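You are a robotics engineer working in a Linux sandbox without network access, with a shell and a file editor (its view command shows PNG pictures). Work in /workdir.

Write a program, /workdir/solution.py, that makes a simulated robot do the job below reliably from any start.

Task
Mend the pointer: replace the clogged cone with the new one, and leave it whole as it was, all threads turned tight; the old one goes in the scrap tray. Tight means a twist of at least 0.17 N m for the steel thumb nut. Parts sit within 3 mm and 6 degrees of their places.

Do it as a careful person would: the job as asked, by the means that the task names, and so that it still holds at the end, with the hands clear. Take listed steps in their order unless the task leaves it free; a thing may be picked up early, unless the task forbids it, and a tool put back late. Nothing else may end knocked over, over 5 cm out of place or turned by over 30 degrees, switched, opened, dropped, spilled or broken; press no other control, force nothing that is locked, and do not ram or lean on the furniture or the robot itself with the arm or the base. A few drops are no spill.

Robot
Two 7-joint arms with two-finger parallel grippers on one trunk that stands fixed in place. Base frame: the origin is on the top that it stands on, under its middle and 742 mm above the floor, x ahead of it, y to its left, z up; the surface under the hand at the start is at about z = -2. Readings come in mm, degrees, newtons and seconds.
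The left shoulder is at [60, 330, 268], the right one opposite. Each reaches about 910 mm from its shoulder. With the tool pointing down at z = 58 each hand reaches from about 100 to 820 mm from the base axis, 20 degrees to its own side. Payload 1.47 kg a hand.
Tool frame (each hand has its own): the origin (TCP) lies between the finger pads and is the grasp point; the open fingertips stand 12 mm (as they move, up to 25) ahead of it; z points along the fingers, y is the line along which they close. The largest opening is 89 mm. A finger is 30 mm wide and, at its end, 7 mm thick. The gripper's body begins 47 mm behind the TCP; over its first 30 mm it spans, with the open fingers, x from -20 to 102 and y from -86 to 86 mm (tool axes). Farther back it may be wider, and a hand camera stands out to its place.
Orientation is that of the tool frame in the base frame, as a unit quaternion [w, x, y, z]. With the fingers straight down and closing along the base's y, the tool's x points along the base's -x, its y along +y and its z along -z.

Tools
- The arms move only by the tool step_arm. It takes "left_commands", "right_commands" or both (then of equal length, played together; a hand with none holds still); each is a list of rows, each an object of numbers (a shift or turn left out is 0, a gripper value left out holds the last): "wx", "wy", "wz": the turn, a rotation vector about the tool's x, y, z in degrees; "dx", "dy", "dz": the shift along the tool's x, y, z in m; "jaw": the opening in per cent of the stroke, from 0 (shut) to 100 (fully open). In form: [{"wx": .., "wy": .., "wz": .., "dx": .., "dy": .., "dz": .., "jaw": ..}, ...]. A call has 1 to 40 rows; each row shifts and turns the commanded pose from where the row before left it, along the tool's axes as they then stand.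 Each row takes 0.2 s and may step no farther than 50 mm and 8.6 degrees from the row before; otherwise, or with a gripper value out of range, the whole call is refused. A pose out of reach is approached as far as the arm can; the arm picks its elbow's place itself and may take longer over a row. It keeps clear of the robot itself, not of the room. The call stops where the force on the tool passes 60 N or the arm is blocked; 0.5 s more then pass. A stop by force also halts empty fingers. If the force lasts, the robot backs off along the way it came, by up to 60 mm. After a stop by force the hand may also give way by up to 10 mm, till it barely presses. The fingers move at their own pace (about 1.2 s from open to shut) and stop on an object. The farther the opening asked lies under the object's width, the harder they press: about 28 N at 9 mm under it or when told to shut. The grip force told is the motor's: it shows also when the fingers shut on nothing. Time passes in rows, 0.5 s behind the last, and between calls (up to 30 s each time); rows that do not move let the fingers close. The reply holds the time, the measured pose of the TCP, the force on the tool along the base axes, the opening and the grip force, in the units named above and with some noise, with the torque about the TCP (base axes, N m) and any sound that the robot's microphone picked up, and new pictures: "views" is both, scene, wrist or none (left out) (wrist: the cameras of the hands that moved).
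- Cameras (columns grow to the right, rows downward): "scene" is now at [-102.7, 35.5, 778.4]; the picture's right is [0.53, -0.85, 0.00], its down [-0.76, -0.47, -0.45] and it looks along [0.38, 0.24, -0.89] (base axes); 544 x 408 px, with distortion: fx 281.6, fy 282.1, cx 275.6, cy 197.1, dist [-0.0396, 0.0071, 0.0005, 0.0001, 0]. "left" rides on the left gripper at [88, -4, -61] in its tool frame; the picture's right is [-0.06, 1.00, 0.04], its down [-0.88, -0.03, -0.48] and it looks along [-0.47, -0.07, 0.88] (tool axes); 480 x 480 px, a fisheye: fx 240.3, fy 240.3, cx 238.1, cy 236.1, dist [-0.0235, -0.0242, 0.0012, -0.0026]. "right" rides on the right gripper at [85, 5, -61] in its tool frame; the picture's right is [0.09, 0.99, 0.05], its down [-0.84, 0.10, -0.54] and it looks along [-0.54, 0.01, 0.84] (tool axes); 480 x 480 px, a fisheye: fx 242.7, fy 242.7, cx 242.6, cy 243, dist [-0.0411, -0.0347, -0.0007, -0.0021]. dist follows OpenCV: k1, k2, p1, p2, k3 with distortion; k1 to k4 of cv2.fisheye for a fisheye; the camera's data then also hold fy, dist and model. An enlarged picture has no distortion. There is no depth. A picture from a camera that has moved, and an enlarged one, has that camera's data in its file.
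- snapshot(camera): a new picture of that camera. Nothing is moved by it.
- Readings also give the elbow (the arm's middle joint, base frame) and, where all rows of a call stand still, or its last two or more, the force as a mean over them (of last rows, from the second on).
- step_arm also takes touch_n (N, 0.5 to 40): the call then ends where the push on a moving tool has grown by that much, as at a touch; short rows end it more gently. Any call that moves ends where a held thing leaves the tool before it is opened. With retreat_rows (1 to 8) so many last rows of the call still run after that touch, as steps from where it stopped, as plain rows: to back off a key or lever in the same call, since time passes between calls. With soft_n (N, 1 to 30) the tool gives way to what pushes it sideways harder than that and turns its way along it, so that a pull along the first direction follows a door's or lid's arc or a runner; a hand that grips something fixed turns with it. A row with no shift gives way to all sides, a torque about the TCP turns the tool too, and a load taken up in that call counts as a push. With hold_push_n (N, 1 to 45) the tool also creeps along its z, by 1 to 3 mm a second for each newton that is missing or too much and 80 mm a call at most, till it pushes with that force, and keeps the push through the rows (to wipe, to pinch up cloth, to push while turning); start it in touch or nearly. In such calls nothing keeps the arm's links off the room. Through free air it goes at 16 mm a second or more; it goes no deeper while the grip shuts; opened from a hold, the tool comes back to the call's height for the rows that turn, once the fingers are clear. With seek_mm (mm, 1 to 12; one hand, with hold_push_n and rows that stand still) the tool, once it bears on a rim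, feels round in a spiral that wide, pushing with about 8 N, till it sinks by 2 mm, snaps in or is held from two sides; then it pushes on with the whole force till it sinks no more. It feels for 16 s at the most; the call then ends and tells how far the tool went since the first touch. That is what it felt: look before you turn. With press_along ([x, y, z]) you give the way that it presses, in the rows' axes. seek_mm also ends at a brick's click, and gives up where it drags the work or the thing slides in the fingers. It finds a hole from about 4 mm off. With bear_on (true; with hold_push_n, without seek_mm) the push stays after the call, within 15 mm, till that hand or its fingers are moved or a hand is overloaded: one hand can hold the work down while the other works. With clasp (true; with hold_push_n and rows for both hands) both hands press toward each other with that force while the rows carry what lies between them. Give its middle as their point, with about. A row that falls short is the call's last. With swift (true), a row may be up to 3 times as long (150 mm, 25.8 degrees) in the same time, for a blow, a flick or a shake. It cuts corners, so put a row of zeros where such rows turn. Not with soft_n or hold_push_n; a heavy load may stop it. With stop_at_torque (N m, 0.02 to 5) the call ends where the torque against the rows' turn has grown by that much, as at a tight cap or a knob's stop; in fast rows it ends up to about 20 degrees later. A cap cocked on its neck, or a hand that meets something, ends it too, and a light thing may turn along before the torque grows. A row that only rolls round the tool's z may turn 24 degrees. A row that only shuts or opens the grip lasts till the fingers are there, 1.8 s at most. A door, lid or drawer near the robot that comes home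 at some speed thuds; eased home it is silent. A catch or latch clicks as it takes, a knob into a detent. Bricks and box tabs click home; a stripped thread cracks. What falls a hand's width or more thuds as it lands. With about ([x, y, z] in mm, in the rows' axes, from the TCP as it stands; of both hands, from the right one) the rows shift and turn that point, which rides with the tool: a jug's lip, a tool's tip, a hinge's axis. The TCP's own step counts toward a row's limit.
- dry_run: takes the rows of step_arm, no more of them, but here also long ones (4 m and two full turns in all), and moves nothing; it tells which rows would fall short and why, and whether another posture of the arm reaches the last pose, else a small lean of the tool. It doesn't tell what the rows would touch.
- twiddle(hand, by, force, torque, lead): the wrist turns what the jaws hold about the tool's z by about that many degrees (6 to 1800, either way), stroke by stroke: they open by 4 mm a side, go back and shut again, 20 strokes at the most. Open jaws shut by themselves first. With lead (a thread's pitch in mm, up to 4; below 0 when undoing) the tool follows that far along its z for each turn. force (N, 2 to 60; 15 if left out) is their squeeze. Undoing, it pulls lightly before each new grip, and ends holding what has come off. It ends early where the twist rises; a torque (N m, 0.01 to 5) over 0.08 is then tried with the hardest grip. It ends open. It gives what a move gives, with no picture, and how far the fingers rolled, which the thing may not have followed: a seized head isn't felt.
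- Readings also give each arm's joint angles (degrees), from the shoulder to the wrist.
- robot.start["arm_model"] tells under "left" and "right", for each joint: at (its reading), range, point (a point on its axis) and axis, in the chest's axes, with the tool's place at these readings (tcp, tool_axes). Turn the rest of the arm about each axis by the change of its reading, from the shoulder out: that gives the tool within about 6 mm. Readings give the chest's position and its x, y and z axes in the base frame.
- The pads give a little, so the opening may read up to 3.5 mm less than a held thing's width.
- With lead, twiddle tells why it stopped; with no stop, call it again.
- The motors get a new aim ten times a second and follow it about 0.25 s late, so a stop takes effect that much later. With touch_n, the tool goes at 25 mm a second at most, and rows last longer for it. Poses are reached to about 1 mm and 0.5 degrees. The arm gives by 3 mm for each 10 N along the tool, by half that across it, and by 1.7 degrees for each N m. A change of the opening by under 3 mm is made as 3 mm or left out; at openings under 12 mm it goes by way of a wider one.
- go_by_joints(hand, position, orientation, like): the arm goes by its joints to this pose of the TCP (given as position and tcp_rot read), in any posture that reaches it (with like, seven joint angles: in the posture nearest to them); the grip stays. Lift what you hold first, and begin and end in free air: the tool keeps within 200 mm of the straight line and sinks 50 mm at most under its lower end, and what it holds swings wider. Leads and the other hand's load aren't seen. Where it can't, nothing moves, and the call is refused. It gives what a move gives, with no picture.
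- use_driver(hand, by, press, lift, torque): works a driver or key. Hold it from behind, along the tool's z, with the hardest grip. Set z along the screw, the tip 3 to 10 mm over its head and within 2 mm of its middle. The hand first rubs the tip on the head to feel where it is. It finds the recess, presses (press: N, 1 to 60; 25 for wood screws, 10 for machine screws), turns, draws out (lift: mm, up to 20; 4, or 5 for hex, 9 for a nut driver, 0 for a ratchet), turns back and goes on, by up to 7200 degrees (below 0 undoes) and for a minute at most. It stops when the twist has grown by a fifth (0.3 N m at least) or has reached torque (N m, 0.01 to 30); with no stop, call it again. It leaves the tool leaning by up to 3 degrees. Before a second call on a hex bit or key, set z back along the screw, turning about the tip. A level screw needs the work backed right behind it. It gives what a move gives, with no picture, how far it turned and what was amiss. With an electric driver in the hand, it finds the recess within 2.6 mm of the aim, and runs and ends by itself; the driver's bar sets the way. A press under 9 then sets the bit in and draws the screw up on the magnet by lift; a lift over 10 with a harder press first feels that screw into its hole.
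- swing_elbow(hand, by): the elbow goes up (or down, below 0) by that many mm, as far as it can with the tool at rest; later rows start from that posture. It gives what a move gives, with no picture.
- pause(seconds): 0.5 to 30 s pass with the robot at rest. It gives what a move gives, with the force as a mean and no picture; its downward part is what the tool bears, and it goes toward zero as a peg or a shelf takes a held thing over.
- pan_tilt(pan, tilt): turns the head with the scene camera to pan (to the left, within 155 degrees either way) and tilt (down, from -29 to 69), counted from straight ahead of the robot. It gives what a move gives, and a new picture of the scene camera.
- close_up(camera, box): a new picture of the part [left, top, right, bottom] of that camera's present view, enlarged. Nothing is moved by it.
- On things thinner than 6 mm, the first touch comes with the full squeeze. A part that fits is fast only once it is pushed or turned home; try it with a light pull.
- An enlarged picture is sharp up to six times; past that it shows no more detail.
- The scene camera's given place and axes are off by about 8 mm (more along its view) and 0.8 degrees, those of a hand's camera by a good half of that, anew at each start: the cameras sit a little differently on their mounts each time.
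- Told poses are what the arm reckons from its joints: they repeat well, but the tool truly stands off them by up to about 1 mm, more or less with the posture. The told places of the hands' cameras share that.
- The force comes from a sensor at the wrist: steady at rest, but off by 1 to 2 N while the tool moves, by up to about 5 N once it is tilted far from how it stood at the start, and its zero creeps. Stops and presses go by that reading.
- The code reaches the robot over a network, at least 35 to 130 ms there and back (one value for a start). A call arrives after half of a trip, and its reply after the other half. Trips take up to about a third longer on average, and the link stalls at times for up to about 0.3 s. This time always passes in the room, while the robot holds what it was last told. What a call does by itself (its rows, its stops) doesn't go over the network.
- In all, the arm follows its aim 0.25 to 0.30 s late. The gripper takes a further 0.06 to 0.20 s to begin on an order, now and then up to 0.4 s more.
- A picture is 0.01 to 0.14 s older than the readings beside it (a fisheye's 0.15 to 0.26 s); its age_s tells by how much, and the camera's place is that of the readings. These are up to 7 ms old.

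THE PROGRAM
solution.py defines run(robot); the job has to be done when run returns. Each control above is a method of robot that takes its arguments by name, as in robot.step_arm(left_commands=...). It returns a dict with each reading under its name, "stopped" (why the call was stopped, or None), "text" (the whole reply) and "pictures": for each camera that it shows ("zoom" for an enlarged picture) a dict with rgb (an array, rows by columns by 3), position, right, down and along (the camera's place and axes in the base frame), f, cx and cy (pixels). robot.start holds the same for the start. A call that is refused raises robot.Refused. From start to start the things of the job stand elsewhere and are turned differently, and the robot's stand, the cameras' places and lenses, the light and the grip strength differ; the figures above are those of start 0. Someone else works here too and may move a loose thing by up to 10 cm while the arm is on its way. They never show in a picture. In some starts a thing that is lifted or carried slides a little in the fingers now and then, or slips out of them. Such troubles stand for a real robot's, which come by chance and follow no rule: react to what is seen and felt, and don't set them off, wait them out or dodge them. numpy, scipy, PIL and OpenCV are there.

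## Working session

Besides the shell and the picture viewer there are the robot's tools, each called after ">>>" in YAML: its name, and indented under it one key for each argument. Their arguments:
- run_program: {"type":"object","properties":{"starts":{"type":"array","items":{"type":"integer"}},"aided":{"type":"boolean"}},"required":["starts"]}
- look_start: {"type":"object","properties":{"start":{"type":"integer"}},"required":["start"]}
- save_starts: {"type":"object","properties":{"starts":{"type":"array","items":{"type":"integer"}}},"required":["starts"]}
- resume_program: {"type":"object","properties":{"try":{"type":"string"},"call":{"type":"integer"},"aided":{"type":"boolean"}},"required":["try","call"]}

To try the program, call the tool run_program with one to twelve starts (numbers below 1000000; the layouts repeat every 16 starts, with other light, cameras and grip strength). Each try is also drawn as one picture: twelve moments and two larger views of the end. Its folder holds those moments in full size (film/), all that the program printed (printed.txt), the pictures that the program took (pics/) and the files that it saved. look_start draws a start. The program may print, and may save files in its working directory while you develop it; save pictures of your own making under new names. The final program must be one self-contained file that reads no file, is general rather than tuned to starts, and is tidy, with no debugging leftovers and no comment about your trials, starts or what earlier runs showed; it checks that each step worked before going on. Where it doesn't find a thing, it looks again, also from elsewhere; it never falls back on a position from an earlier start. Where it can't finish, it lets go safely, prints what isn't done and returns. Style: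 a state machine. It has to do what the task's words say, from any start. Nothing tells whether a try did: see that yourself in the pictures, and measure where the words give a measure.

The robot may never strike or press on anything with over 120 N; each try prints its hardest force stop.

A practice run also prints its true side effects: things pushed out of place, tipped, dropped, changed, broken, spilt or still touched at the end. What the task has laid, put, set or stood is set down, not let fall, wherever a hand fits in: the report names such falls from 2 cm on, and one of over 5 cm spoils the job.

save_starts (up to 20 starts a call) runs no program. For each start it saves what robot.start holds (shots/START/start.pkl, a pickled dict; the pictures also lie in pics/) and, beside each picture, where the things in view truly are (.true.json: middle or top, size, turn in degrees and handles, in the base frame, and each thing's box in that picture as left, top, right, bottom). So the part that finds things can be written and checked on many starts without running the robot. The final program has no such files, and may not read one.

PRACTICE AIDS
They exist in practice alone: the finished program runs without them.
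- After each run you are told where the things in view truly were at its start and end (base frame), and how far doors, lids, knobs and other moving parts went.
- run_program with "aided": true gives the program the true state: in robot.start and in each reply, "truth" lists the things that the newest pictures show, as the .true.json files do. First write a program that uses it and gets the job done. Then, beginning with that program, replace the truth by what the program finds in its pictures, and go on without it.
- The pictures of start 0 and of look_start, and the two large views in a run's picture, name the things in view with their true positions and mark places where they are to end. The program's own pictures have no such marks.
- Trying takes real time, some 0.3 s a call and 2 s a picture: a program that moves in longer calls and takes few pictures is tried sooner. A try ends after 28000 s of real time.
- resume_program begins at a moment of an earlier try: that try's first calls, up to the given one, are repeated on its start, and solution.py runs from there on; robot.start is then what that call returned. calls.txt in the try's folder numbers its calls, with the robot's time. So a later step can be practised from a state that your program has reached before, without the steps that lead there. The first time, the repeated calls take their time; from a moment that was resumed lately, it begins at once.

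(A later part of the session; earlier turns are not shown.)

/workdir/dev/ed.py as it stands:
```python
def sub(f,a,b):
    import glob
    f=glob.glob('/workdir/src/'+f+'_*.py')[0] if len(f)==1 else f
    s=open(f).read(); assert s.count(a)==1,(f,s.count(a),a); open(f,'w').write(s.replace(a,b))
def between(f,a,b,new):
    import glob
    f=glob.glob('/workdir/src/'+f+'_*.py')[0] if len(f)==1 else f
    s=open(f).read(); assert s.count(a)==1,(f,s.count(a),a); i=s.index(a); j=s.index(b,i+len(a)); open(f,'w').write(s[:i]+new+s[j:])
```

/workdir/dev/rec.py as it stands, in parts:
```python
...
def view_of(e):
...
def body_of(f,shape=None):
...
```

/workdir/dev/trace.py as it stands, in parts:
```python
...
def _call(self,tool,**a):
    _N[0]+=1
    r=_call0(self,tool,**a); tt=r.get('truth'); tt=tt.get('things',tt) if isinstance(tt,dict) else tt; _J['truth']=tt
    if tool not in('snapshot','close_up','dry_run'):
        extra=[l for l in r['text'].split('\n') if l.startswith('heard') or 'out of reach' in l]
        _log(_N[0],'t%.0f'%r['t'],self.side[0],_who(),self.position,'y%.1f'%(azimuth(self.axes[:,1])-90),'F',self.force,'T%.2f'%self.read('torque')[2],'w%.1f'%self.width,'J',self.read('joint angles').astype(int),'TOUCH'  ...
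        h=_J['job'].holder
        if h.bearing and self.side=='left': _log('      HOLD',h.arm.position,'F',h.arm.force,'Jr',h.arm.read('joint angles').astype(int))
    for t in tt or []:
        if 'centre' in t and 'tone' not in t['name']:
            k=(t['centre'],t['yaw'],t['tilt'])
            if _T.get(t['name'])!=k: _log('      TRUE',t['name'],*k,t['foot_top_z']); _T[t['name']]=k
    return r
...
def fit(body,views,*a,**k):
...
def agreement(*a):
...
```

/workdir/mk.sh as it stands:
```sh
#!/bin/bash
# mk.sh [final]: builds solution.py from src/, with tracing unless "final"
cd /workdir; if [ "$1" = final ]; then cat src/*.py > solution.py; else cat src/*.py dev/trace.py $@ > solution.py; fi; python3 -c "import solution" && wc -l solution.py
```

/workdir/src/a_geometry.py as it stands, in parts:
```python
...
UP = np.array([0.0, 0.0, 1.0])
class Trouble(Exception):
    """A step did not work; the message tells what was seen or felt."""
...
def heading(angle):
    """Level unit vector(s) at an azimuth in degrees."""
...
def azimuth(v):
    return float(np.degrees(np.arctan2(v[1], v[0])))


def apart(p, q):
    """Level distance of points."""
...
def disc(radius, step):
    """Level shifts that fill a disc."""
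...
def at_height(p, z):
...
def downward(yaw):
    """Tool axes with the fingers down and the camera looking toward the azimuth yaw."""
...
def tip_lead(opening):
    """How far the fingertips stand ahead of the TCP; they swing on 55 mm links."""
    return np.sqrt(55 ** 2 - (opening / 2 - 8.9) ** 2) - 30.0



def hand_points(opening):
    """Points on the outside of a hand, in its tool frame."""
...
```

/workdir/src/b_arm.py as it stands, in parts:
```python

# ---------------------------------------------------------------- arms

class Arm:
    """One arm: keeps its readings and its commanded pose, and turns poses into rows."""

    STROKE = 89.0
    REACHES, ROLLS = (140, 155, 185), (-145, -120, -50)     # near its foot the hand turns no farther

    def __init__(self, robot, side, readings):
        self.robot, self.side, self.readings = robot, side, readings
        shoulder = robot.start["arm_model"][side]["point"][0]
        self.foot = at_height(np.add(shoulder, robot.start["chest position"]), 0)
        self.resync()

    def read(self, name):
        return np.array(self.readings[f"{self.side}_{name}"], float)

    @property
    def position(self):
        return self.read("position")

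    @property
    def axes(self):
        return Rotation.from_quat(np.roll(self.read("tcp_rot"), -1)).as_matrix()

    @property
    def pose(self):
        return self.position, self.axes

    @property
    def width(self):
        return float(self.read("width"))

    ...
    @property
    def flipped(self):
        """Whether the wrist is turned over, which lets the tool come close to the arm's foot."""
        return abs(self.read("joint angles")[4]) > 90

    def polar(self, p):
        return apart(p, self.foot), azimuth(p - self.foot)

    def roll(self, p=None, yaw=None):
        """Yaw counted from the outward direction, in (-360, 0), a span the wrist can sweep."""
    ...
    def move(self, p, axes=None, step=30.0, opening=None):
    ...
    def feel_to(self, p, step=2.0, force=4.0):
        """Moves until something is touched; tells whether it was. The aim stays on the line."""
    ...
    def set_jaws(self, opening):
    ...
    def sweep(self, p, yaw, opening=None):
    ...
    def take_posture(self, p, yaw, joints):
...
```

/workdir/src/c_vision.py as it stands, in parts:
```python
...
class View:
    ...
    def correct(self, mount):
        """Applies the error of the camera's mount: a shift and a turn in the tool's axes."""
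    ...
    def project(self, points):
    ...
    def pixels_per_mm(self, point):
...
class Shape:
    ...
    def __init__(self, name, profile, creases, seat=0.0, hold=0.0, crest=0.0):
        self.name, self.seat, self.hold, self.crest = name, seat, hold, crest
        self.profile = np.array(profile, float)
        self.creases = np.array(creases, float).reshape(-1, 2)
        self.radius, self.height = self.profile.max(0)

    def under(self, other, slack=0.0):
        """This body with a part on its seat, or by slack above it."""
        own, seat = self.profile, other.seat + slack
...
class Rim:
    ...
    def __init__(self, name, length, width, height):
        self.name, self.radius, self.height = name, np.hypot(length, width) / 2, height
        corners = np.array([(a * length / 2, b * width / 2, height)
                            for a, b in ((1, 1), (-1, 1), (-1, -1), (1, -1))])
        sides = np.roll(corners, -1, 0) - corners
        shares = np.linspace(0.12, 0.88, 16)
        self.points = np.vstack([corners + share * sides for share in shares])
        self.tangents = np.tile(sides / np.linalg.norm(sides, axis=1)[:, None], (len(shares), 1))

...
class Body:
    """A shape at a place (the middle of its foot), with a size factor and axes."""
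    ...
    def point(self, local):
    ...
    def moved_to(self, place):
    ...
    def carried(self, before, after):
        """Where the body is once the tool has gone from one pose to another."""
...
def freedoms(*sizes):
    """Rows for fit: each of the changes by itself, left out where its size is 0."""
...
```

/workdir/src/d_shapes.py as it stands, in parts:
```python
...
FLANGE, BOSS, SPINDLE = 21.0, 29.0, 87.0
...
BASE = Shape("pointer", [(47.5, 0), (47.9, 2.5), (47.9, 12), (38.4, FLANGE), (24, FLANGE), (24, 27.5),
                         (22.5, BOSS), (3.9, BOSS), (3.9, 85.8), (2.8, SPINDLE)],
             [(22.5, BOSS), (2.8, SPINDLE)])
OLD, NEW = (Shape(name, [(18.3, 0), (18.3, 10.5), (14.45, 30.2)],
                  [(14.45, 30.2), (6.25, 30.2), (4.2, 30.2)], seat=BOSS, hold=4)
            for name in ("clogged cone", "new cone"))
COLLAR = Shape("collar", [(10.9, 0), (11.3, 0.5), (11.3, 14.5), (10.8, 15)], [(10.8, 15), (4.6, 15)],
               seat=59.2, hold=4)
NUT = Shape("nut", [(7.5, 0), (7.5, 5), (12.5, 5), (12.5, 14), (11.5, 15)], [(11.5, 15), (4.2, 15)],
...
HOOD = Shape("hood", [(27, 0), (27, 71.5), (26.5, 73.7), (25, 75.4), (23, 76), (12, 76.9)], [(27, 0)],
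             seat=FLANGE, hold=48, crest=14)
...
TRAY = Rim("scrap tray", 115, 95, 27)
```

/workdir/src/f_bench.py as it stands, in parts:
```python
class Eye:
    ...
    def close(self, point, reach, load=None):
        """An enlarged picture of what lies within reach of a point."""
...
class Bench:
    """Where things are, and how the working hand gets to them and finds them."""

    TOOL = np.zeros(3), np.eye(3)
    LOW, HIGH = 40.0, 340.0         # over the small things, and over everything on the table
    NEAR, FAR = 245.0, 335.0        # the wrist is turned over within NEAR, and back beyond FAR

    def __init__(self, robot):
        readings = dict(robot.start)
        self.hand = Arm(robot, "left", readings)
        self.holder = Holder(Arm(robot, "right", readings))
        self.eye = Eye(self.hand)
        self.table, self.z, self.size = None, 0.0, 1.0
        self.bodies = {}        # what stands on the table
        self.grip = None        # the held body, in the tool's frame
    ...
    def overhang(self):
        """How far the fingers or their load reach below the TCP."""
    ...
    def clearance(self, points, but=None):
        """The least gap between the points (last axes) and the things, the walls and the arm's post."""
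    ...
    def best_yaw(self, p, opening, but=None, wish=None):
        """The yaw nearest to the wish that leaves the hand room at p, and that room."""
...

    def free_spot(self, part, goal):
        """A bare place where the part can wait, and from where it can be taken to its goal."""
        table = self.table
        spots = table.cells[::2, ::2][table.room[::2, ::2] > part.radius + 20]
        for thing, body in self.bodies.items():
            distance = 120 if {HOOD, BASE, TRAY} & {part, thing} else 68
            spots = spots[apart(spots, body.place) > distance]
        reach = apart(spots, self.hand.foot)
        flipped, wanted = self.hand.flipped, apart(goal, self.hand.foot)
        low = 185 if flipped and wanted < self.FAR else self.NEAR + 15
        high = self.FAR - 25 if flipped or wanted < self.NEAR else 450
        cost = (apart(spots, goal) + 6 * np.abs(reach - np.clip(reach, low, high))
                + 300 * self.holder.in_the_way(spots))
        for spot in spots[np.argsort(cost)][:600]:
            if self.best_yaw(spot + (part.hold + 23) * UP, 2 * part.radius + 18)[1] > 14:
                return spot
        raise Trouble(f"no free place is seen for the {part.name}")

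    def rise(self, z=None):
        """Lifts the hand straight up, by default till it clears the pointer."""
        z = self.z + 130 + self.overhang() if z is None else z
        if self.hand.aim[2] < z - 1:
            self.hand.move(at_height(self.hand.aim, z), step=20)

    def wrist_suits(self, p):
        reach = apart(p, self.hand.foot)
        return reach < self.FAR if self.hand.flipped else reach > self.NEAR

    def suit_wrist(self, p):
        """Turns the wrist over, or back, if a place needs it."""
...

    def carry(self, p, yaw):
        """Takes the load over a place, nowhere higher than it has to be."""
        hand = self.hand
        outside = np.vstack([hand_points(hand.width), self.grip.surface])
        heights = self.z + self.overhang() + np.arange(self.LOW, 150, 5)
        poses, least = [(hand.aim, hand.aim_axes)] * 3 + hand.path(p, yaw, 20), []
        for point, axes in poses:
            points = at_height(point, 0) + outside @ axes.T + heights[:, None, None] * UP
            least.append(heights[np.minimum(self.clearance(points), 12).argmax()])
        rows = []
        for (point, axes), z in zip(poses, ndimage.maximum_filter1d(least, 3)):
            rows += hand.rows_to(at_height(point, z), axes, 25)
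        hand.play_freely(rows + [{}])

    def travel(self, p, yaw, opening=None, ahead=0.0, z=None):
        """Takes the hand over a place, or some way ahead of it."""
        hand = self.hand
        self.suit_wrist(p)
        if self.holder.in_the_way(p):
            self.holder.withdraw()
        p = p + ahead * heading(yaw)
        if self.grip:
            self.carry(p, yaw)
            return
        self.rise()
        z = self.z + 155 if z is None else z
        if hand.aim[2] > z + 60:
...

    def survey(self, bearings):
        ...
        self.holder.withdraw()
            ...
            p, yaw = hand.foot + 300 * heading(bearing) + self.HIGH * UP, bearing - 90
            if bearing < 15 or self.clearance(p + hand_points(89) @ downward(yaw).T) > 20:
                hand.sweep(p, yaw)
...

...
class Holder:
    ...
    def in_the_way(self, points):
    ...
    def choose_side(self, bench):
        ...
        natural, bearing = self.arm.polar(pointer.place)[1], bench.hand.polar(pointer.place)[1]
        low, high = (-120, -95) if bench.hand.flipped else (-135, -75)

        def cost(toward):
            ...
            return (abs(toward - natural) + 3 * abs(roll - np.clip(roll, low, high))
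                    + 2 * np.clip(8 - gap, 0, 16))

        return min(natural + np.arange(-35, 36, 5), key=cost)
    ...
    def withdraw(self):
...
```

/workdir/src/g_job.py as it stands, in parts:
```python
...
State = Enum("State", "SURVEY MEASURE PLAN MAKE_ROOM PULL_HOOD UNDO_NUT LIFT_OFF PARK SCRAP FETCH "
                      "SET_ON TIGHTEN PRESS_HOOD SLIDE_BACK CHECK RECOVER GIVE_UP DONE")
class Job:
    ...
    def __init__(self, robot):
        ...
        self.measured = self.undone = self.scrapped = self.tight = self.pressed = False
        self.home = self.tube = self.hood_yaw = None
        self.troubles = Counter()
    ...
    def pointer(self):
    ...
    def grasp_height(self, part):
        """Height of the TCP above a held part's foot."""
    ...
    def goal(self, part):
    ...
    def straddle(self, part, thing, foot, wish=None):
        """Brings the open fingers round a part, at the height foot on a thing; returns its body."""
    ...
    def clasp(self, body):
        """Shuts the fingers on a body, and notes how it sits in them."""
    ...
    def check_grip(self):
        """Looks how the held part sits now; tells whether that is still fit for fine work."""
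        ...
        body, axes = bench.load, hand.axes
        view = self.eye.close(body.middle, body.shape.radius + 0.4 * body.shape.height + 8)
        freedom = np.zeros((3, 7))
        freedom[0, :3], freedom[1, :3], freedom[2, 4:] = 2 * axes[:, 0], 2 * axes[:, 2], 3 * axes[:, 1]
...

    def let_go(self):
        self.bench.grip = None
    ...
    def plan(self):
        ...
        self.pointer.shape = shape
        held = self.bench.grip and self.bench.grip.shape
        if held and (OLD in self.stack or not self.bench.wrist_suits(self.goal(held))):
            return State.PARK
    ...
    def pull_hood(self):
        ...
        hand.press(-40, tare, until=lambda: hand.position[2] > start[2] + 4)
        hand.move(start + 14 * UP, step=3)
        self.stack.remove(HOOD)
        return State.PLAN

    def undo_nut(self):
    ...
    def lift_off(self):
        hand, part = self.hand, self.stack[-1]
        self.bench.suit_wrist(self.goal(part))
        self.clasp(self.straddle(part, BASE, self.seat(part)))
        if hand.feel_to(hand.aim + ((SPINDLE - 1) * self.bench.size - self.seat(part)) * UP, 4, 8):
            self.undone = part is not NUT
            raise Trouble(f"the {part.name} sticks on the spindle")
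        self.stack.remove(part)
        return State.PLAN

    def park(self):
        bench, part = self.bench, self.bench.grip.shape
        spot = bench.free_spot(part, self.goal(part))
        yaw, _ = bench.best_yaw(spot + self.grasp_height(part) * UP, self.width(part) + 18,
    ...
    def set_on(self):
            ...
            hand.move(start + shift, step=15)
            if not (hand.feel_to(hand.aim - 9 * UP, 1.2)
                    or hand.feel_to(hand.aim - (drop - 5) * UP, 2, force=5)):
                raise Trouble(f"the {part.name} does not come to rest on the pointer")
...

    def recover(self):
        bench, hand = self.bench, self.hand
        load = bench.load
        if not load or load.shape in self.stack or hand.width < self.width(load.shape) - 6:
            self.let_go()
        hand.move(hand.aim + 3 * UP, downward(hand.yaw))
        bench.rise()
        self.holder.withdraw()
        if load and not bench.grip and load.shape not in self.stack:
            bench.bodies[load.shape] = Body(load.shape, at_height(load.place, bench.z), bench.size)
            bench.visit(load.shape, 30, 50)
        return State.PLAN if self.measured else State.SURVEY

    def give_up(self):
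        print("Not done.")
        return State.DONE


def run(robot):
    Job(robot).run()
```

```bash
cd /workdir && python3 - <<'E'
exec(open('dev/ed.py').read())
sub('a','''    return float(np.degrees(np.arctan2(v[1], v[0])))''','''    return np.degrees(np.arctan2(v[..., 1], v[..., 0]))''')
sub('a','''    return np.sqrt(55 ** 2 - (opening / 2 - 8.9) ** 2) - 30.0


''','''    return np.sqrt(55 ** 2 - (opening / 2 - 8.9) ** 2) - 30.0

''')
sub('b','''
# ---------------------------------------------------------------- arms

''','''

# ---------------------------------------------------------------- arms

class Posture(Enum):
    """Joint angles of the working arm. With its wrist turned over it reaches close to its foot."""

    PLAIN = (45, -35, 0, 130, 0, 82, 90)
    CLOSE_LEFT = (55, -27, -8, 126, 174, -82, -85)
    CLOSE_RIGHT = (-59, 36, 136, 123, 155, -85, -50)

    def margin(self, reach, bearing):
        """Above zero where the tool can work in this posture."""
        swing = np.interp(reach, (150, 230, 290, 450), (60, 100, 118, 155))
        if self is Posture.PLAIN:
            return reach - 245
        to_end = bearing - swing + 155 if self is Posture.CLOSE_LEFT else swing - 60 - bearing
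        return np.minimum(to_end, 480 - reach)


''')
between('b','''    def flipped(self):''','''    def polar''','''    def posture(self):
        joints = self.read("joint angles")
        if abs(joints[4]) < 90:
            return Posture.PLAIN
        return Posture.CLOSE_RIGHT if joints[2] > 20 else Posture.CLOSE_LEFT

''')
sub('f','''    NEAR, FAR = 245.0, 335.0        # the wrist is turned over within NEAR, and back beyond FAR
''','')
between('f','''    def free_spot(''','''    def rise(''','''    def free_spots(self, part, near):
        """Bare places for a part that suit the arm as it is, the nearest first."""
        hand, table = self.hand, self.table
        spots = table.cells[::3, ::3][table.room[::3, ::3] > part.radius + 20]
        for thing, body in self.bodies.items():
            distance = 120 if {HOOD, BASE, TRAY} & {part, thing} else 68
            spots = spots[apart(spots, body.place) > distance]
        reach, bearing = hand.polar(spots)
        wrists = spots + 130 * heading(bearing - 25) + 220 * UP
        spots = spots[(hand.posture.margin(reach, bearing) > 12) & (reach > 185) & (reach < 450)
                      & (self.clearance(wrists[:, None]) > 15) & ~self.holder.in_the_way(spots)]
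        return spots[np.argsort(apart(spots, near))]

    def parking_spot(self, part):
        for spot in self.free_spots(part, self.bodies[BASE].place):
            if self.best_yaw(spot + (part.hold + 23) * UP, 2 * part.radius + 18)[1] > 14:
                return spot
        raise Trouble(f"no free place is seen for the {part.name}")

''')
between('f','''    def wrist_suits(''','''    def carry(''','''    def suit_posture(self, *places):
        """Changes the arm's posture if the places need it."""
        def margin(posture):
            return posture.margin(*self.hand.polar(np.array(places))).min()

        if margin(self.hand.posture) < 0:
            self.change_posture(max(Posture, key=margin))

    def change_posture(self, posture):
        hand = self.hand

        def station(kind):
            return hand.foot + (300 if kind is Posture.PLAIN else 230) * heading(-45) + 330 * UP

        if posture is not hand.posture:
            self.holder.withdraw()
            self.rise(330)
            hand.sweep(station(hand.posture), -135)
            hand.take_posture(station(posture), -135, posture.value)

''')
sub('f','''        outside = np.vstack([hand_points(hand.width), self.grip.surface])
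        heights = self.z + self.overhang() + np.arange(self.LOW, 150, 5)''','''        sag = (0, 0, self.grip.shape.height - self.grip.shape.hold - 8)      # as far as it might slide
        outside = np.vstack([hand_points(hand.width), self.grip.surface, self.grip.surface + sag])
        heights = self.z + self.overhang() + np.arange(self.LOW, 170, 5)''')
sub('f','self.suit_wrist(p)','self.suit_posture(p)')
sub('f','@ downward(yaw).T) > 20:','@ downward(yaw).T) > 60:')
sub('f','''        low, high = (-120, -95) if bench.hand.flipped else (-135, -75)
''','''        low, high = (-135, -75) if bench.hand.posture is Posture.PLAIN else (-125, -90)
''')
sub('f','''                    + 2 * np.clip(8 - gap, 0, 16))''','''                    + 2 * np.clip(8 - gap, 0, 16)
                    + 10 * max(110 - apart(points, bench.hand.foot).min(), 0))''')
sub('f','LOW, HIGH = 40.0, 340.0 ','LOW, HIGH = 40.0, 335.0 ')
sub('g','''        if held and (OLD in self.stack or not self.bench.wrist_suits(self.goal(held))):''','''        if held and OLD in self.stack:''')
sub('g','''        self.bench.suit_wrist(self.goal(part))
        self.clasp(self.straddle(part, BASE''','''        self.bench.suit_posture(self.pointer.place, self.goal(part))
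        self.clasp(self.straddle(part, BASE''')
sub('g','''        self.bench.suit_wrist(self.goal(part))
''','''        self.bench.suit_posture(self.bench.bodies[part].place, self.goal(part))
''')
sub('g','bench.free_spot(part, self.goal(part))','bench.parking_spot(part)')
sub('g','''hand.feel_to(hand.aim - 9 * UP, 1.2)
                    or hand.feel_to(hand.aim - (drop - 5) * UP, 2, force=5)):''','''hand.feel_to(hand.aim - 9 * UP, 1.2, 11)
                    or hand.feel_to(hand.aim - (drop - 5) * UP, 2, 8)):''')
between('g','''        view = self.eye.close(body.middle, body.shape.radius + 0.4 * body.shape.height + 8)
        freedom''','''    def let_go''','''        part = body.shape
        if hand.width < self.width(part) - 10:
            raise Trouble(f"the {part.name} has left the fingers")
        view = self.eye.close(body.middle - 3 * UP, part.radius + 0.4 * part.height + 10)
        places = body.place - np.arange(-5, 0.7 * (part.height - part.hold), 0.5)[:, None] * UP
        freedom = np.zeros((3, 7))
        freedom[0, :3], freedom[1, :3], freedom[2, 4:] = 0.5 * axes[:, 0], 2 * UP, 2 * axes[:, 1]
        seen = fit(body.moved_to(places[agreement(body, [view], places, 0.6).argmax()]), [view], freedom)
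        drift = np.linalg.norm(view.project(seen.middle) - view.project(body.middle))
        if seen.support > 0.45 and drift > 0.4 * view.pixels_per_mm(body.middle):
            bench.grip = seen.carried(hand.pose, Bench.TOOL)
        return (seen.support > 0.45 and seen.tilt < 3 and hand.width > self.width(part) - 2.5
                and bench.grip.place[2] < self.grasp_height(part) + 5)

''')
sub('c','''    @property
    def surface(self):
        """Points on the rims of the body and on its axis."""
        rims = [r * heading(np.arange(0, 360, 20)) + z * UP for r, z in self.shape.profile]
        return self.point(np.vstack([*rims, 0 * UP, self.shape.height * UP]))
''','''    @property
    def tilt(self):
        return np.degrees(np.arccos(np.clip(self.axes[2, 2], -1, 1)))

    @property
    def surface(self):
        return self.point(self.shape.surface)
''')
sub('c','''        self.radius, self.height = self.profile.max(0)
''','''        self.radius, self.height = self.profile.max(0)
        rims = [r * heading(np.arange(0, 360, 20)) + z * UP for r, z in self.profile]
        self.surface = np.vstack([*rims, 0 * UP, self.height * UP])
''')
sub('c','''        sides = np.roll(corners, -1, 0) - corners
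''','''        self.surface = np.vstack([corners, corners - height * UP])
        sides = np.roll(corners, -1, 0) - corners
''')
sub('g','''            raise Trouble(f"the {part.name} sticks on the spindle")
''','''            raise Trouble(f"the {part.name} sticks on the spindle")
        if not self.check_grip():
            raise Trouble(f"the {part.name} has slid in the fingers")
''')
sub('g','''        hand.move(start + 14 * UP, step=3)
''','''        hand.move(start + 14 * UP, step=3)
        if not self.check_grip():
            raise Trouble("the hood has slid in the fingers")
''')
sub('d','seat=BOSS, hold=4)','seat=BOSS, hold=2.5)')
sub('d','seat=59.2, hold=4)','seat=59.2, hold=2.5)')
between('g','''    def recover(self):''','''    def give_up''','''    def recover(self):
        """Gets both hands free again, and looks where things are now."""
        bench, hand = self.bench, self.hand
        load = bench.load
        if load and hand.width < self.width(load.shape) - 10:
            bench.grip = None
            if load.shape not in self.stack:
                self.stray = load
        elif load and load.shape in self.stack:
            hand.feel_to(hand.aim - 70 * UP, 2.5, force=6)
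            bench.grip = None
        if not bench.grip:
            hand.set_jaws(hand.width + (22 if load else 4))
        hand.move(hand.aim + 20 * UP, downward(hand.yaw), 10)
        bench.rise()
        self.holder.withdraw()
        return State.PLAN if self.measured else State.SURVEY

''')
sub('g','self.home = self.tube = self.hood_yaw = None','self.home = self.tube = self.hood_yaw = self.stray = None')
sub('g','''        held = self.bench.grip and''','''        if self.stray:
            return State.GIVE_UP
        held = self.bench.grip and''')
sub('dev/trace.py',"self.read('joint angles').astype(int),'TOUCH'","np.r_[self.read('joint angles'),self.read('elbow')[1]].astype(int),'TOUCH'")
E
./mk.sh
```

```text
1513 solution.py
```

>>> run_program:
  starts: [2,5,8,11]
  aided: true

```text
start 2: the program ran to its end; ended at 357 s after 207 calls; force stops 0; side effects: lp nut is still touched; picture: runs/030_start2/film.png
truly, at the start (base frame, mm): new cone middle [439.0, 402.0, 7.0], turned 175.0 degrees; pointer hood middle [367.0, 259.0, 59.0], turned -117.0 degrees; scrap tray top [406.0, 104.0, -5.0], turned -117.0 degrees; tone block middle [417.0, -28.0, 2.0], turned -99.0 degrees; scrap tray middle [406.0, 104.0, 4.0], turned -117.0 degrees; leaflet middle [642.0, 166.0, 122.0], turned -107.0 degrees; tone block middle [294.0, -17.0, 2.0], turned -58.0 degrees; tone block middle [457.0, -148.0, 2.0], turned -50.0 degrees; pointer base middle [367.0, 259.0, 36.0], turned -117.0 degrees; tone block middle [337.0, -286.0, 2.0], turned 149.0 degrees; tone scale frame middle [252.0, -238.0, -1.0], turned -103.0 degrees
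truly, at the end (base frame, mm): new cone middle [360.0, 261.0, 36.0], turned 151.0 degrees; clamp collar middle [360.0, 261.0, 59.0], turned -116.0 degrees; steel thumb nut middle [360.0, 261.0, 81.0], turned -166.0 degrees; pointer hood middle [485.0, 285.0, 37.0], turned -116.0 degrees; clogged cone middle [407.0, 107.0, 10.0], turned -137.0 degrees; scrap tray top [406.0, 104.0, -5.0], turned -117.0 degrees; pointer base middle [360.0, 261.0, 36.0], turned -117.0 degrees; scrap tray middle [406.0, 104.0, 4.0], turned -117.0 degrees; leaflet middle [642.0, 166.0, 122.0], turned -107.0 degrees; tone block middle [294.0, -17.0, 2.0], turned -58.0 degrees; tone block middle [417.0, -28.0, 2.0], turned -99.0 degrees; tone block middle [337.0, -286.0, 2.0], turned 149.0 degrees; tone scale frame middle [252.0, -238.0, -1.0], turned -103.0 degrees; tone block middle [348.0, -423.0, 2.0], turned -72.0 degrees; tone block middle [457.0, -148.0, 2.0], turned -50.0 degrees; tone block middle [229.0, -488.0, 2.0], turned -83.0 degrees
SET_ON: the nut does not come to rest on the pointer
SET_ON: the nut does not come to rest on the pointer
Not done.

start 5: the program ran to its end; ended at 165 s after 109 calls; force stops 0; side effects: lp base was pushed out of place; lp hood is still touched; picture: runs/030_start5/film.png
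truly, at the start (base frame, mm): new cone middle [152.0, 466.0, 8.0], turned -145.0 degrees; pointer hood middle [187.0, 349.0, 58.0], turned -76.0 degrees; scrap tray top [243.0, 185.0, -3.0], turned -58.0 degrees; tone block middle [468.0, -18.0, 5.0], turned 4.0 degrees; tone block middle [402.0, -82.0, 5.0], turned -148.0 degrees; tone block middle [358.0, 45.0, 5.0], turned -141.0 degrees; tone block middle [480.0, -183.0, 5.0], turned -82.0 degrees; tone scale frame middle [304.0, -151.0, 1.0], turned -75.0 degrees; tone block middle [238.0, 36.0, 5.0], turned -87.0 degrees; scrap tray middle [243.0, 185.0, 7.0], turned -58.0 degrees
truly, at the end (base frame, mm): new cone middle [152.0, 466.0, 8.0], turned -145.0 degrees; steel thumb nut middle [251.0, 360.0, 75.0], turned -145.0 degrees; pointer hood middle [250.0, 360.0, 167.0], turned -76.0 degrees; clogged cone middle [251.0, 360.0, 36.0], turned -76.0 degrees; scrap tray top [243.0, 185.0, -3.0], turned -58.0 degrees; pointer base middle [251.0, 360.0, 36.0], turned -76.0 degrees; leaflet middle [411.0, 442.0, 126.0], turned -78.0 degrees; scrap tray middle [243.0, 185.0, 7.0], turned -58.0 degrees; tone block middle [482.0, -330.0, 5.0], turned -75.0 degrees; tone block middle [313.0, -408.0, 5.0], turned 35.0 degrees; tone scale frame middle [304.0, -151.0, 1.0], turned -75.0 degrees; tone block middle [480.0, -183.0, 5.0], turned -82.0 degrees; tone block middle [238.0, 36.0, 5.0], turned -87.0 degrees; tone block middle [358.0, 45.0, 5.0], turned -141.0 degrees; tone block middle [402.0, -82.0, 5.0], turned -148.0 degrees; tone block middle [468.0, -18.0, 5.0], turned 4.0 degrees
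MEASURE: the views of the pointer do not agree
PARK: no free place is seen for the hood
PARK: no free place is seen for the hood
Not done.

start 8: the program ran to its end; ended at 309 s after 155 calls; force stops 0; side effects: none; picture: runs/030_start8/film.png
truly, at the start (base frame, mm): new cone middle [165.0, 199.0, 7.0], turned -40.0 degrees; pointer hood middle [260.0, 38.0, 56.0], turned -106.0 degrees; scrap tray top [214.0, -116.0, -4.0], turned -118.0 degrees; leaflet middle [504.0, -16.0, 131.0], turned -93.0 degrees; tone block middle [292.0, -208.0, 3.0], turned -81.0 degrees; pointer base middle [260.0, 38.0, 34.0], turned -106.0 degrees; scrap tray middle [214.0, -116.0, 6.0], turned -118.0 degrees; tone block middle [393.0, -336.0, 3.0], turned 21.0 degrees; tone block middle [218.0, -241.0, 3.0], turned -122.0 degrees
truly, at the end (base frame, mm): new cone middle [165.0, 199.0, 7.0], turned -40.0 degrees; clamp collar middle [125.0, -29.0, -1.0], turned -134.0 degrees; steel thumb nut middle [140.0, 46.0, 0.0], turned 113.0 degrees; pointer hood middle [304.0, 152.0, 36.0], turned -108.0 degrees; clogged cone middle [214.0, -115.0, 11.0], turned -123.0 degrees; scrap tray top [214.0, -116.0, -4.0], turned -118.0 degrees; pointer base middle [260.0, 39.0, 34.0], turned -106.0 degrees; scrap tray middle [214.0, -116.0, 6.0], turned -118.0 degrees; tone block middle [393.0, -336.0, 3.0], turned 21.0 degrees; tone block middle [292.0, -208.0, 3.0], turned -81.0 degrees; prism head middle [-178.0, 295.0, 8.0], turned 126.0 degrees; tone block middle [218.0, -241.0, 3.0], turned -122.0 degrees; tone block middle [307.0, -447.0, 3.0], turned 155.0 degrees; leaflet middle [504.0, -16.0, 131.0], turned -93.0 degrees; tone scale frame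 middle [199.0, -459.0, -1.0], turned -103.0 degrees
FETCH: the fingers met something on their way round the new cone
FETCH: the fingers met something on their way round the new cone
Not done.

start 11: the program ran to its end; ended at 75 s after 43 calls; force stops 0; side effects: none; picture: runs/030_start11/film.png
truly, at the start (base frame, mm): new cone middle [21.0, 185.0, 12.0], turned 45.0 degrees; pointer hood middle [188.0, 185.0, 62.0], turned -76.0 degrees; scrap tray top [212.0, 45.0, 0.0], turned -103.0 degrees; leaflet middle [415.0, 282.0, 134.0], turned -96.0 degrees; tone block middle [313.0, -82.0, 8.0], turned -66.0 degrees; tone block middle [382.0, -193.0, 8.0], turned -28.0 degrees; scrap tray middle [212.0, 45.0, 10.0], turned -103.0 degrees; tone block middle [201.0, -92.0, 8.0], turned -134.0 degrees
truly, at the end (base frame, mm): new cone middle [21.0, 185.0, 12.0], turned 45.0 degrees; pointer hood middle [188.0, 185.0, 62.0], turned -76.0 degrees; scrap tray top [212.0, 45.0, 0.0], turned -103.0 degrees; pointer base middle [188.0, 185.0, 40.0], turned -76.0 degrees; scrap tray middle [212.0, 45.0, 10.0], turned -103.0 degrees; leaflet middle [415.0, 282.0, 134.0], turned -96.0 degrees; tone block middle [201.0, -92.0, 8.0], turned -134.0 degrees; tone block middle [313.0, -82.0, 8.0], turned -66.0 degrees; tone block middle [382.0, -193.0, 8.0], turned -28.0 degrees
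PULL_HOOD: the right hand cannot reach its aim
PULL_HOOD: the right hand cannot reach its aim
Not done.
```

```bash
cd /workdir; c(){ sed -E 's/ +/ /g; s#[a-z_/]*/([a-z_]+/[a-z_]+) #\1 #' | cut -c1-${1:-130}; }; echo S2; grep -E "set_on|fit (clasp|check)|TRUE pointer base" runs/030_start2/log.txt | awk '/== set_on/{f=1} f' | head -36 | sed 's/ J \[[^]]*\]//' | c 110; echo S5; grep "fit measure" runs/030_start5/log.txt | c; grep "apply" runs/030_start5/log.txt | tail -1 | c;  echo S8; grep -B8 TROUBLE runs/030_start8/log.txt | grep -v TRUE| head -8 | c; echo S11; grep -B3 "out of reach" runs/030_start11/log.txt | head -4 | c 300
```

```text
S2
== set_on 143
144 t281 l travel/carry [355. 232.4 142.8] y-113.2 F [-0.4 0.5 -0.7] T0.01 w37.2 
 146 fit check_grip new cone [355.06 232.36 116.65] d [0.08 0.2 0.15] size 1.015 tilt 0.2 sup 0.62 agree 0.95
 148 fit set_on spindle's tip [367.11 259.32 70.31] d [-0.13 -0.02 0. ] size 1.021 tilt 0.0 sup 0.83 agree 0.8
149 t283 l set_on/move [366.4 260.2 110.2] y-113.1 F [ 0. 0.2 -0.6] T0.01 w37.2 
150 t286 l set_on/feel_to [366.9 260.1 100.4] y-113.1 F [ 0.2 0.4 -0.5] T0.01 w37.2 
151 t292 l set_on/feel_to [367.4 259.4 47.5] y-113.1 F [-0.2 0.1 0.5] T0.00 w37.2 TOUCH
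 152 fit check_grip new cone [367.43 259.29 21.17] d [ 0.06 0.13 -0.03] size 1.015 tilt 0.2 sup 0.88 agree 0.5
153 t294 l let_go/set_jaws [366.1 260.1 47.6] y-113.1 F [-0.1 0.1 0.3] T0.00 w51.2 
 162 fit clasp collar [320.62 376.36 -8.3 ] d [-0.08 0.81 0. ] size 1.016 tilt 0.0 sup 0.82 agree 0.88
== set_on 162
163 t308 l travel/carry [355.6 231.7 128.9] y-113.1 F [-0.4 0.1 0.2] T-0.01 w22.8 
 165 fit check_grip collar [355.44 231.86 101.57] d [-0.24 -0.56 -0.53] size 1.016 tilt 1.1 sup 0.87 agree 0.8
 167 fit set_on spindle's tip [366.85 259.44 70.31] d [0.22 0.47 0. ] size 1.021 tilt 0.0 sup 0.85 agree 0.70
168 t310 l set_on/move [366.4 259.3 110. ] y-113.1 F [ 0. -0.1 -0.1] T0.01 w22.8 
169 t312 l set_on/feel_to [367.8 258.9 108.3] y-113.1 F [-0.1 0.1 0.3] T0.00 w22.8 TOUCH
 170 fit check_grip collar [367.82 259.48 81.46] d [-0.06 -0.14 -0.54] size 1.016 tilt 0.5 sup 0.86 agree 0.83
171 t314 l set_on/move [366.6 258.7 110.8] y-113.1 F [-0.2 -0.1 -0.1] T0.00 w22.8 
172 t315 l set_on/move [368.8 259.4 110.6] y-113.1 F [-0.1 0.1 -0.2] T0.00 w22.8 
173 t317 l set_on/feel_to [369.2 258.9 108.5] y-113.1 F [-0.1 0.4 0.5] T-0.01 w22.8 TOUCH
 174 fit check_grip collar [369.01 259. 81.36] d [-0.2 -0.48 -0.8 ] size 1.016 tilt 0.7 sup 0.87 agree 0.83
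175 t318 l set_on/move [368.4 258.9 110.8] y-113.1 F [-0.3 0.2 -0.1] T0.00 w22.8 
176 t319 l set_on/move [367.8 260.8 110.3] y-113.1 F [-0.5 0.1 -0.1] T0.01 w22.8 
177 t321 l set_on/feel_to [367.2 260.7 101.7] y-113.1 F [-0.3 0.1 0.1] T-0.01 w22.8 
178 t325 l set_on/feel_to [367.8 260.4 79.8] y-113.1 F [-0.3 0.3 0.5] T0.01 w22.8 TOUCH
 179 fit check_grip collar [367.53 260.3 52.99] d [-0.29 -0.68 -0.47] size 1.016 tilt 1.3 sup 0.78 agree 0.49
180 t326 l let_go/set_jaws [367.7 260.3 79.8] y-113.1 F [-0.3 0.2 0.1] T0.01 w36.8 
 189 fit clasp nut [273.56 180.21 -8.3 ] d [-0.16 -0.49 0. ] size 1.017 tilt 0.0 sup 0.97 agree 0.77
== set_on 189
190 t340 l travel/carry [354.9 231.9 107. ] y-113.3 F [-0.1 0.4 -0.2] T0.01 w25.2 
 192 fit check_grip nut [354.67 230.96 77.21] d [-0.02 -0.04 0. ] size 1.017 tilt 0.4 sup 0.63 agree 0.87
 194 fit set_on spindle's tip [367.06 259.49 70.31] d [-0.22 0.11 0. ] size 1.021 tilt 0.0 sup 0.75 agree 0.82
195 t342 l set_on/move [367.4 260.5 113.4] y-113.4 F [-0.2 0.5 -0.1] T0.01 w25.2 
196 t344 l set_on/feel_to [367. 260.6 105.1] y-113.4 F [0.5 0.2 0.1] T0.01 w25.2 
197 t345 l set_on/feel_to [367.3 260.6 103.7] y-113.4 F [-2. 0.4 5.2] T0.00 w25.2 
 TRUE pointer base [360.0, 261.0, 36.0] -117.0 0 [-9.0, 81.0]
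S5
 28 fit measure pointer [187.14 348.68 6.09] d [-4.86 -3.32 6.09] size 0.976 tilt 0.0 sup 0.39 agree 0.82
 58 fit measure pointer [186.67 348.67 6.23] d [-3.33 -3.33 6.23] size 0.975 tilt 0.0 sup 0.80 agree 0.82
 80 fit measure pointer [251.02 359. 6.88] d [1.23 0.31 0.64] size 0.973 tilt 0.0 sup 0.84 agree 0.91
93 t143 r hold_base/apply [254.4 311.4 34.1] y5.2 F [-2.9 -3.7 34.8] T-0.03 w0.0 J [ 30 57 52 109 38 -17 -176 -159] 
S8
139 t289 l change_posture/take_posture [223. 167.4 329.4] y-135.1 F [0.2 0. 0.4] T-0.01 w48.4 J [-55 38 134 121 153 -87 -47 434] 
140 t292 l travel/sweep [165.2 200.1 207.8] y-151.3 F [ 0.2 -0.1 0.5] T-0.01 w53.2 J [-84 35 152 148 162 -64 -71 457] 
141 t293 l travel/sweep [164.7 200.7 148.3] y-151.2 F [0.3 0.2 0.6] T-0.01 w53.2 J [-76 32 144 155 157 -54 -65 439] 
 142 fit look_at new cone [165.88 199.35 -7.24] d [-0.12 0.35 0. ] size 0.965 tilt 0.0 sup 0.97 agree 0.97
143 t295 l straddle/move [166.7 199.5 67.3] y-151.2 F [0.3 0. 0.5] T0.00 w53.2 J [-71 17 133 160 156 -34 -67 367] 
 144 fit look_at new cone [165.47 199.01 -7.24] d [-0.42 -0.34 0. ] size 0.965 tilt 0.0 sup 0.96 agree 0.96
145 t296 l straddle/move [165.4 198.9 56.7] y-151.2 F [ 0.1 -0.1 0.3] T-0.01 w53.2 J [-68 14 130 160 157 -31 -68 354] 
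146 t298 l straddle/feel_to [165.4 199.5 30.8] y-151.2 F [ 0.3 -0.1 0.1] T-0.01 w53.2 J [-59 7 117 160 163 -23 -77 316] stopped in
S11
33 t53 l rise/move [188.7 185.9 151.1] y-64.8 F [ 0. -0.2 -0.2] T0.00 w22.0 J [-95 21 152 149 167 -50 1 394] 
34 t56 l travel/sweep [188.7 186. 150.9] y-148.4 F [0. 0. 0.1] T0.01 w70.0 J [-66 31 133 151 152 -55 -60 428] 
 35 fit look_at pointer [188.26 185.63 -3.66] d [ 0.07 -0.11 0. ] size 0.995 tilt 0.0 sup 0.92 agree 0.86
36 t60 r hold_base/apply [150.9 50.3 269.8] y-48.9 F [ 1.3 0.1 -1.6] T0.09 w0.0 J [ 28 -59 54 152 36 40 -75 -405] right hand out of reach, approached as far as the arm can: row 14 (row 14: the arm would meet the other arm; short by 20.0 mm and 2.0 degrees)
```

```bash
cd /workdir && grep "^146 " runs/030_start8/log.txt | sed 's/.*\] stopped/stopped/'; grep -E "fetch/straddle/feel_to" runs/025_start8/log.txt | head -1| sed -E 's/ +/ /g'; cat > /tmp/m.py <<'E'
exec(open('/workdir/dev/rec.py').read())
for r in ['030_start5','025_start8','030_start2']:
    D=load('/workdir/runs/'+r)
    E=[e for e in D if e['tag'].startswith('measure/close')][:14]
    for k in range(0,len(E),7):
        print(r)
        for e in E[k:k+7]:
            v=view_of(e); nxt=[x for x in D if x['n']>E[-1]['n']][0]; v.correct(nxt['mount']); b=body_of(e['fits'][0]); 
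            c=fit(b,[v],freedoms(2,2)); print('  ',e['n'],c.place-b.place,'%.2f'%c.support,'age',e['pic'].get('age_s'))
E
python3 /tmp/m.py
```

```text
stopped in row 7 (left hand): the arm was blocked (arm near the robot's body); the commanded pose is now the measured one
169 t322 l fetch/straddle/feel_to [165.8 200. 22.4] y-150.9 F [0.3 0.1 0.4] T0.00 w53.2 J [105 -1 -52 160 176 -20 -95] 
030_start5
   16 [-0.15 -0.35  0.  ] 0.97 age 0.182
   18 [-0.01 -0.77  0.  ] 0.95 age 0.197
   20 [-0.25 -0.4   0.  ] 0.88 age 0.213
   22 [-0.46 -0.33  0.  ] 0.96 age 0.183
   24 [-0.63  0.01  0.  ] 0.86 age 0.189
   26 [-0.44 -0.19  0.  ] 0.92 age 0.193
   28 [-0.84  0.1   0.  ] 0.94 age 0.199
030_start5
   46 [-0.02  0.13  0.  ] 0.97 age 0.201
   48 [ 0.07 -0.11  0.  ] 0.97 age 0.183
   50 [ 0.07 -0.2   0.  ] 0.89 age 0.189
   52 [ 0.01 -0.07  0.  ] 0.95 age 0.193
   54 [-0.07  0.28  0.  ] 0.87 age 0.208
   56 [ 0.1  -0.09  0.  ] 0.92 age 0.212
   58 [-0.07 -0.02  0.  ] 0.95 age 0.208
025_start8
   14 [-0.36 -0.34  0.  ] 0.98 age 0.215
   16 [-0.42 -0.38  0.  ] 0.94 age 0.237
   18 [-0.32 -0.84  0.  ] 0.97 age 0.218
   20 [-0.62 -0.43  0.  ] 0.97 age 0.218
   22 [-0.6   0.02  0.  ] 0.99 age 0.242
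   24 [-0.69 -0.1   0.  ] 0.99 age 0.219
   26 [-0.43  0.3   0.  ] 1.00 age 0.244
025_start8
   42 [-0.16  0.13  0.  ] 0.98 age 0.215
   44 [ 0.18 -0.07  0.  ] 0.92 age 0.217
   46 [-0.13  0.14  0.  ] 0.95 age 0.231
   48 [ 0.08 -0.12  0.  ] 1.00 age 0.242
   50 [ 0.01 -0.05  0.  ] 0.98 age 0.222
   52 [ 0.   -0.06  0.  ] 0.99 age 0.223
   54 [0.01 0.05 0.  ] 1.00 age 0.224
030_start2
   14 [0.09 0.1  0.  ] 0.96 age 0.177
   16 [-0.11 -0.14  0.  ] 0.97 age 0.19
   18 [0.19 0.24 0.  ] 0.96 age 0.202
   20 [-0.22  0.12  0.  ] 0.99 age 0.191
   22 [-0.08 -0.08  0.  ] 0.98 age 0.18
   24 [0.14 0.02 0.  ] 0.97 age 0.183
   26 [-0.12 -0.04  0.  ] 0.98 age 0.195
```

```bash
cd /workdir && cat > /tmp/m.py <<'E'
exec(open('/workdir/dev/rec.py').read())
import itertools
F=freedoms(10, 10, 10, 0.03, 0, 0, 0, 4, 4, 0, 0.5, 0.5, 0.5)
for r in ['030_start5','025_start8','030_start2','030_start11','025_start0','019_start4']:
    D=load('/workdir/runs/'+r)
    E=[e for e in D if e['tag'].startswith('measure/close')][:7]
    if len(E)<7: continue
    p0=Body(BASE.under(HOOD),at_height(E[0]['fits'][0]['place'],0)); out=[]
    for name,sched in (('old',[(9,7,4,2,1,.6,.4,.4)]),('twice',[(9,7,4,2,1),(4,3,2,1.5,1,.6,.4,.4)]),('slow',[(9,7,5,4,3,2.5,2,1.5,1.2,1,.7,.5,.4,.4)])):
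        V=[view_of(e) for e in E]
        for v in V: v.correct(np.zeros(6))
        S=[]
        for v in V: pl=p0.place+disc(30,2); S.append(pl[agreement(p0,[v],pl,2.5).argmax()])
        m=np.zeros(6); b=p0.moved_to(np.median(S,0)); t=time.time()
        for s in sched: b=fit(b,V,F,s,m)
        print(r,name,b.place,'%.3f %.2f'%(b.size,b.support),m,'%.1fs'%(time.time()-t))
E
python3 /tmp/m.py
```

```text
030_start5 old [187.13 348.68   6.05] 0.976 0.38 [-5.01 -4.02  0.    0.26 -0.13  0.12] 0.2s
030_start5 twice [187.13 348.68   6.08] 0.976 0.42 [-5.03 -4.02  0.    0.26 -0.13  0.12] 0.3s
030_start5 slow [187.14 348.67   6.09] 0.976 0.38 [-5.03 -4.03  0.    0.26 -0.13  0.12] 0.3s
025_start8 old [261.09  38.09  -9.76] 0.963 0.45 [ 4.57 -5.05  0.   -0.15 -0.37 -0.3 ] 0.2s
025_start8 twice [261.09  38.09  -9.75] 0.963 0.43 [ 4.59 -5.08  0.   -0.15 -0.37 -0.31] 0.3s
025_start8 slow [261.09  38.09  -9.76] 0.963 0.44 [ 4.57 -5.05  0.   -0.15 -0.37 -0.3 ] 0.3s
030_start2 old [366.58 258.67  -9.16] 1.021 0.93 [-3.91 -5.24  0.    0.11  0.05  0.18] 0.2s
030_start2 twice [366.58 258.67  -9.18] 1.021 0.94 [-3.93 -5.23  0.    0.11  0.06  0.19] 0.2s
030_start2 slow [366.58 258.68  -9.17] 1.021 0.93 [-3.91 -5.24  0.    0.11  0.05  0.18] 0.3s
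030_start11 old [188.39 185.65   7.34] 0.995 0.78 [-5.18  3.1   0.   -0.5  -0.06  0.23] 0.2s
030_start11 twice [188.39 185.64   7.35] 0.995 0.78 [-5.19  3.11  0.   -0.5  -0.06  0.23] 0.3s
030_start11 slow [188.39 185.65   7.33] 0.995 0.78 [-5.17  3.1   0.   -0.5  -0.07  0.23] 0.3s
025_start0 old [285.32 277.61  -3.57] 0.994 0.93 [-3.15 -0.26  0.   -0.48 -0.29 -0.08] 0.2s
025_start0 twice [285.32 277.61  -3.57] 0.994 0.93 [-3.14 -0.27  0.   -0.48 -0.3  -0.09] 0.3s
025_start0 slow [285.32 277.61  -3.57] 0.994 0.93 [-3.15 -0.26  0.   -0.48 -0.29 -0.08] 0.3s
019_start4 old [344.09 374.86 -10.81] 0.962 0.90 [-0.57 -1.37  0.   -0.3  -0.09 -0.93] 0.2s
019_start4 twice [344.09 374.87 -10.8 ] 0.962 0.90 [-0.56 -1.4   0.   -0.3  -0.09 -0.95] 0.3s
019_start4 slow [344.09 374.86 -10.83] 0.962 0.90 [-0.58 -1.36  0.   -0.3  -0.08 -0.93] 0.3s
```

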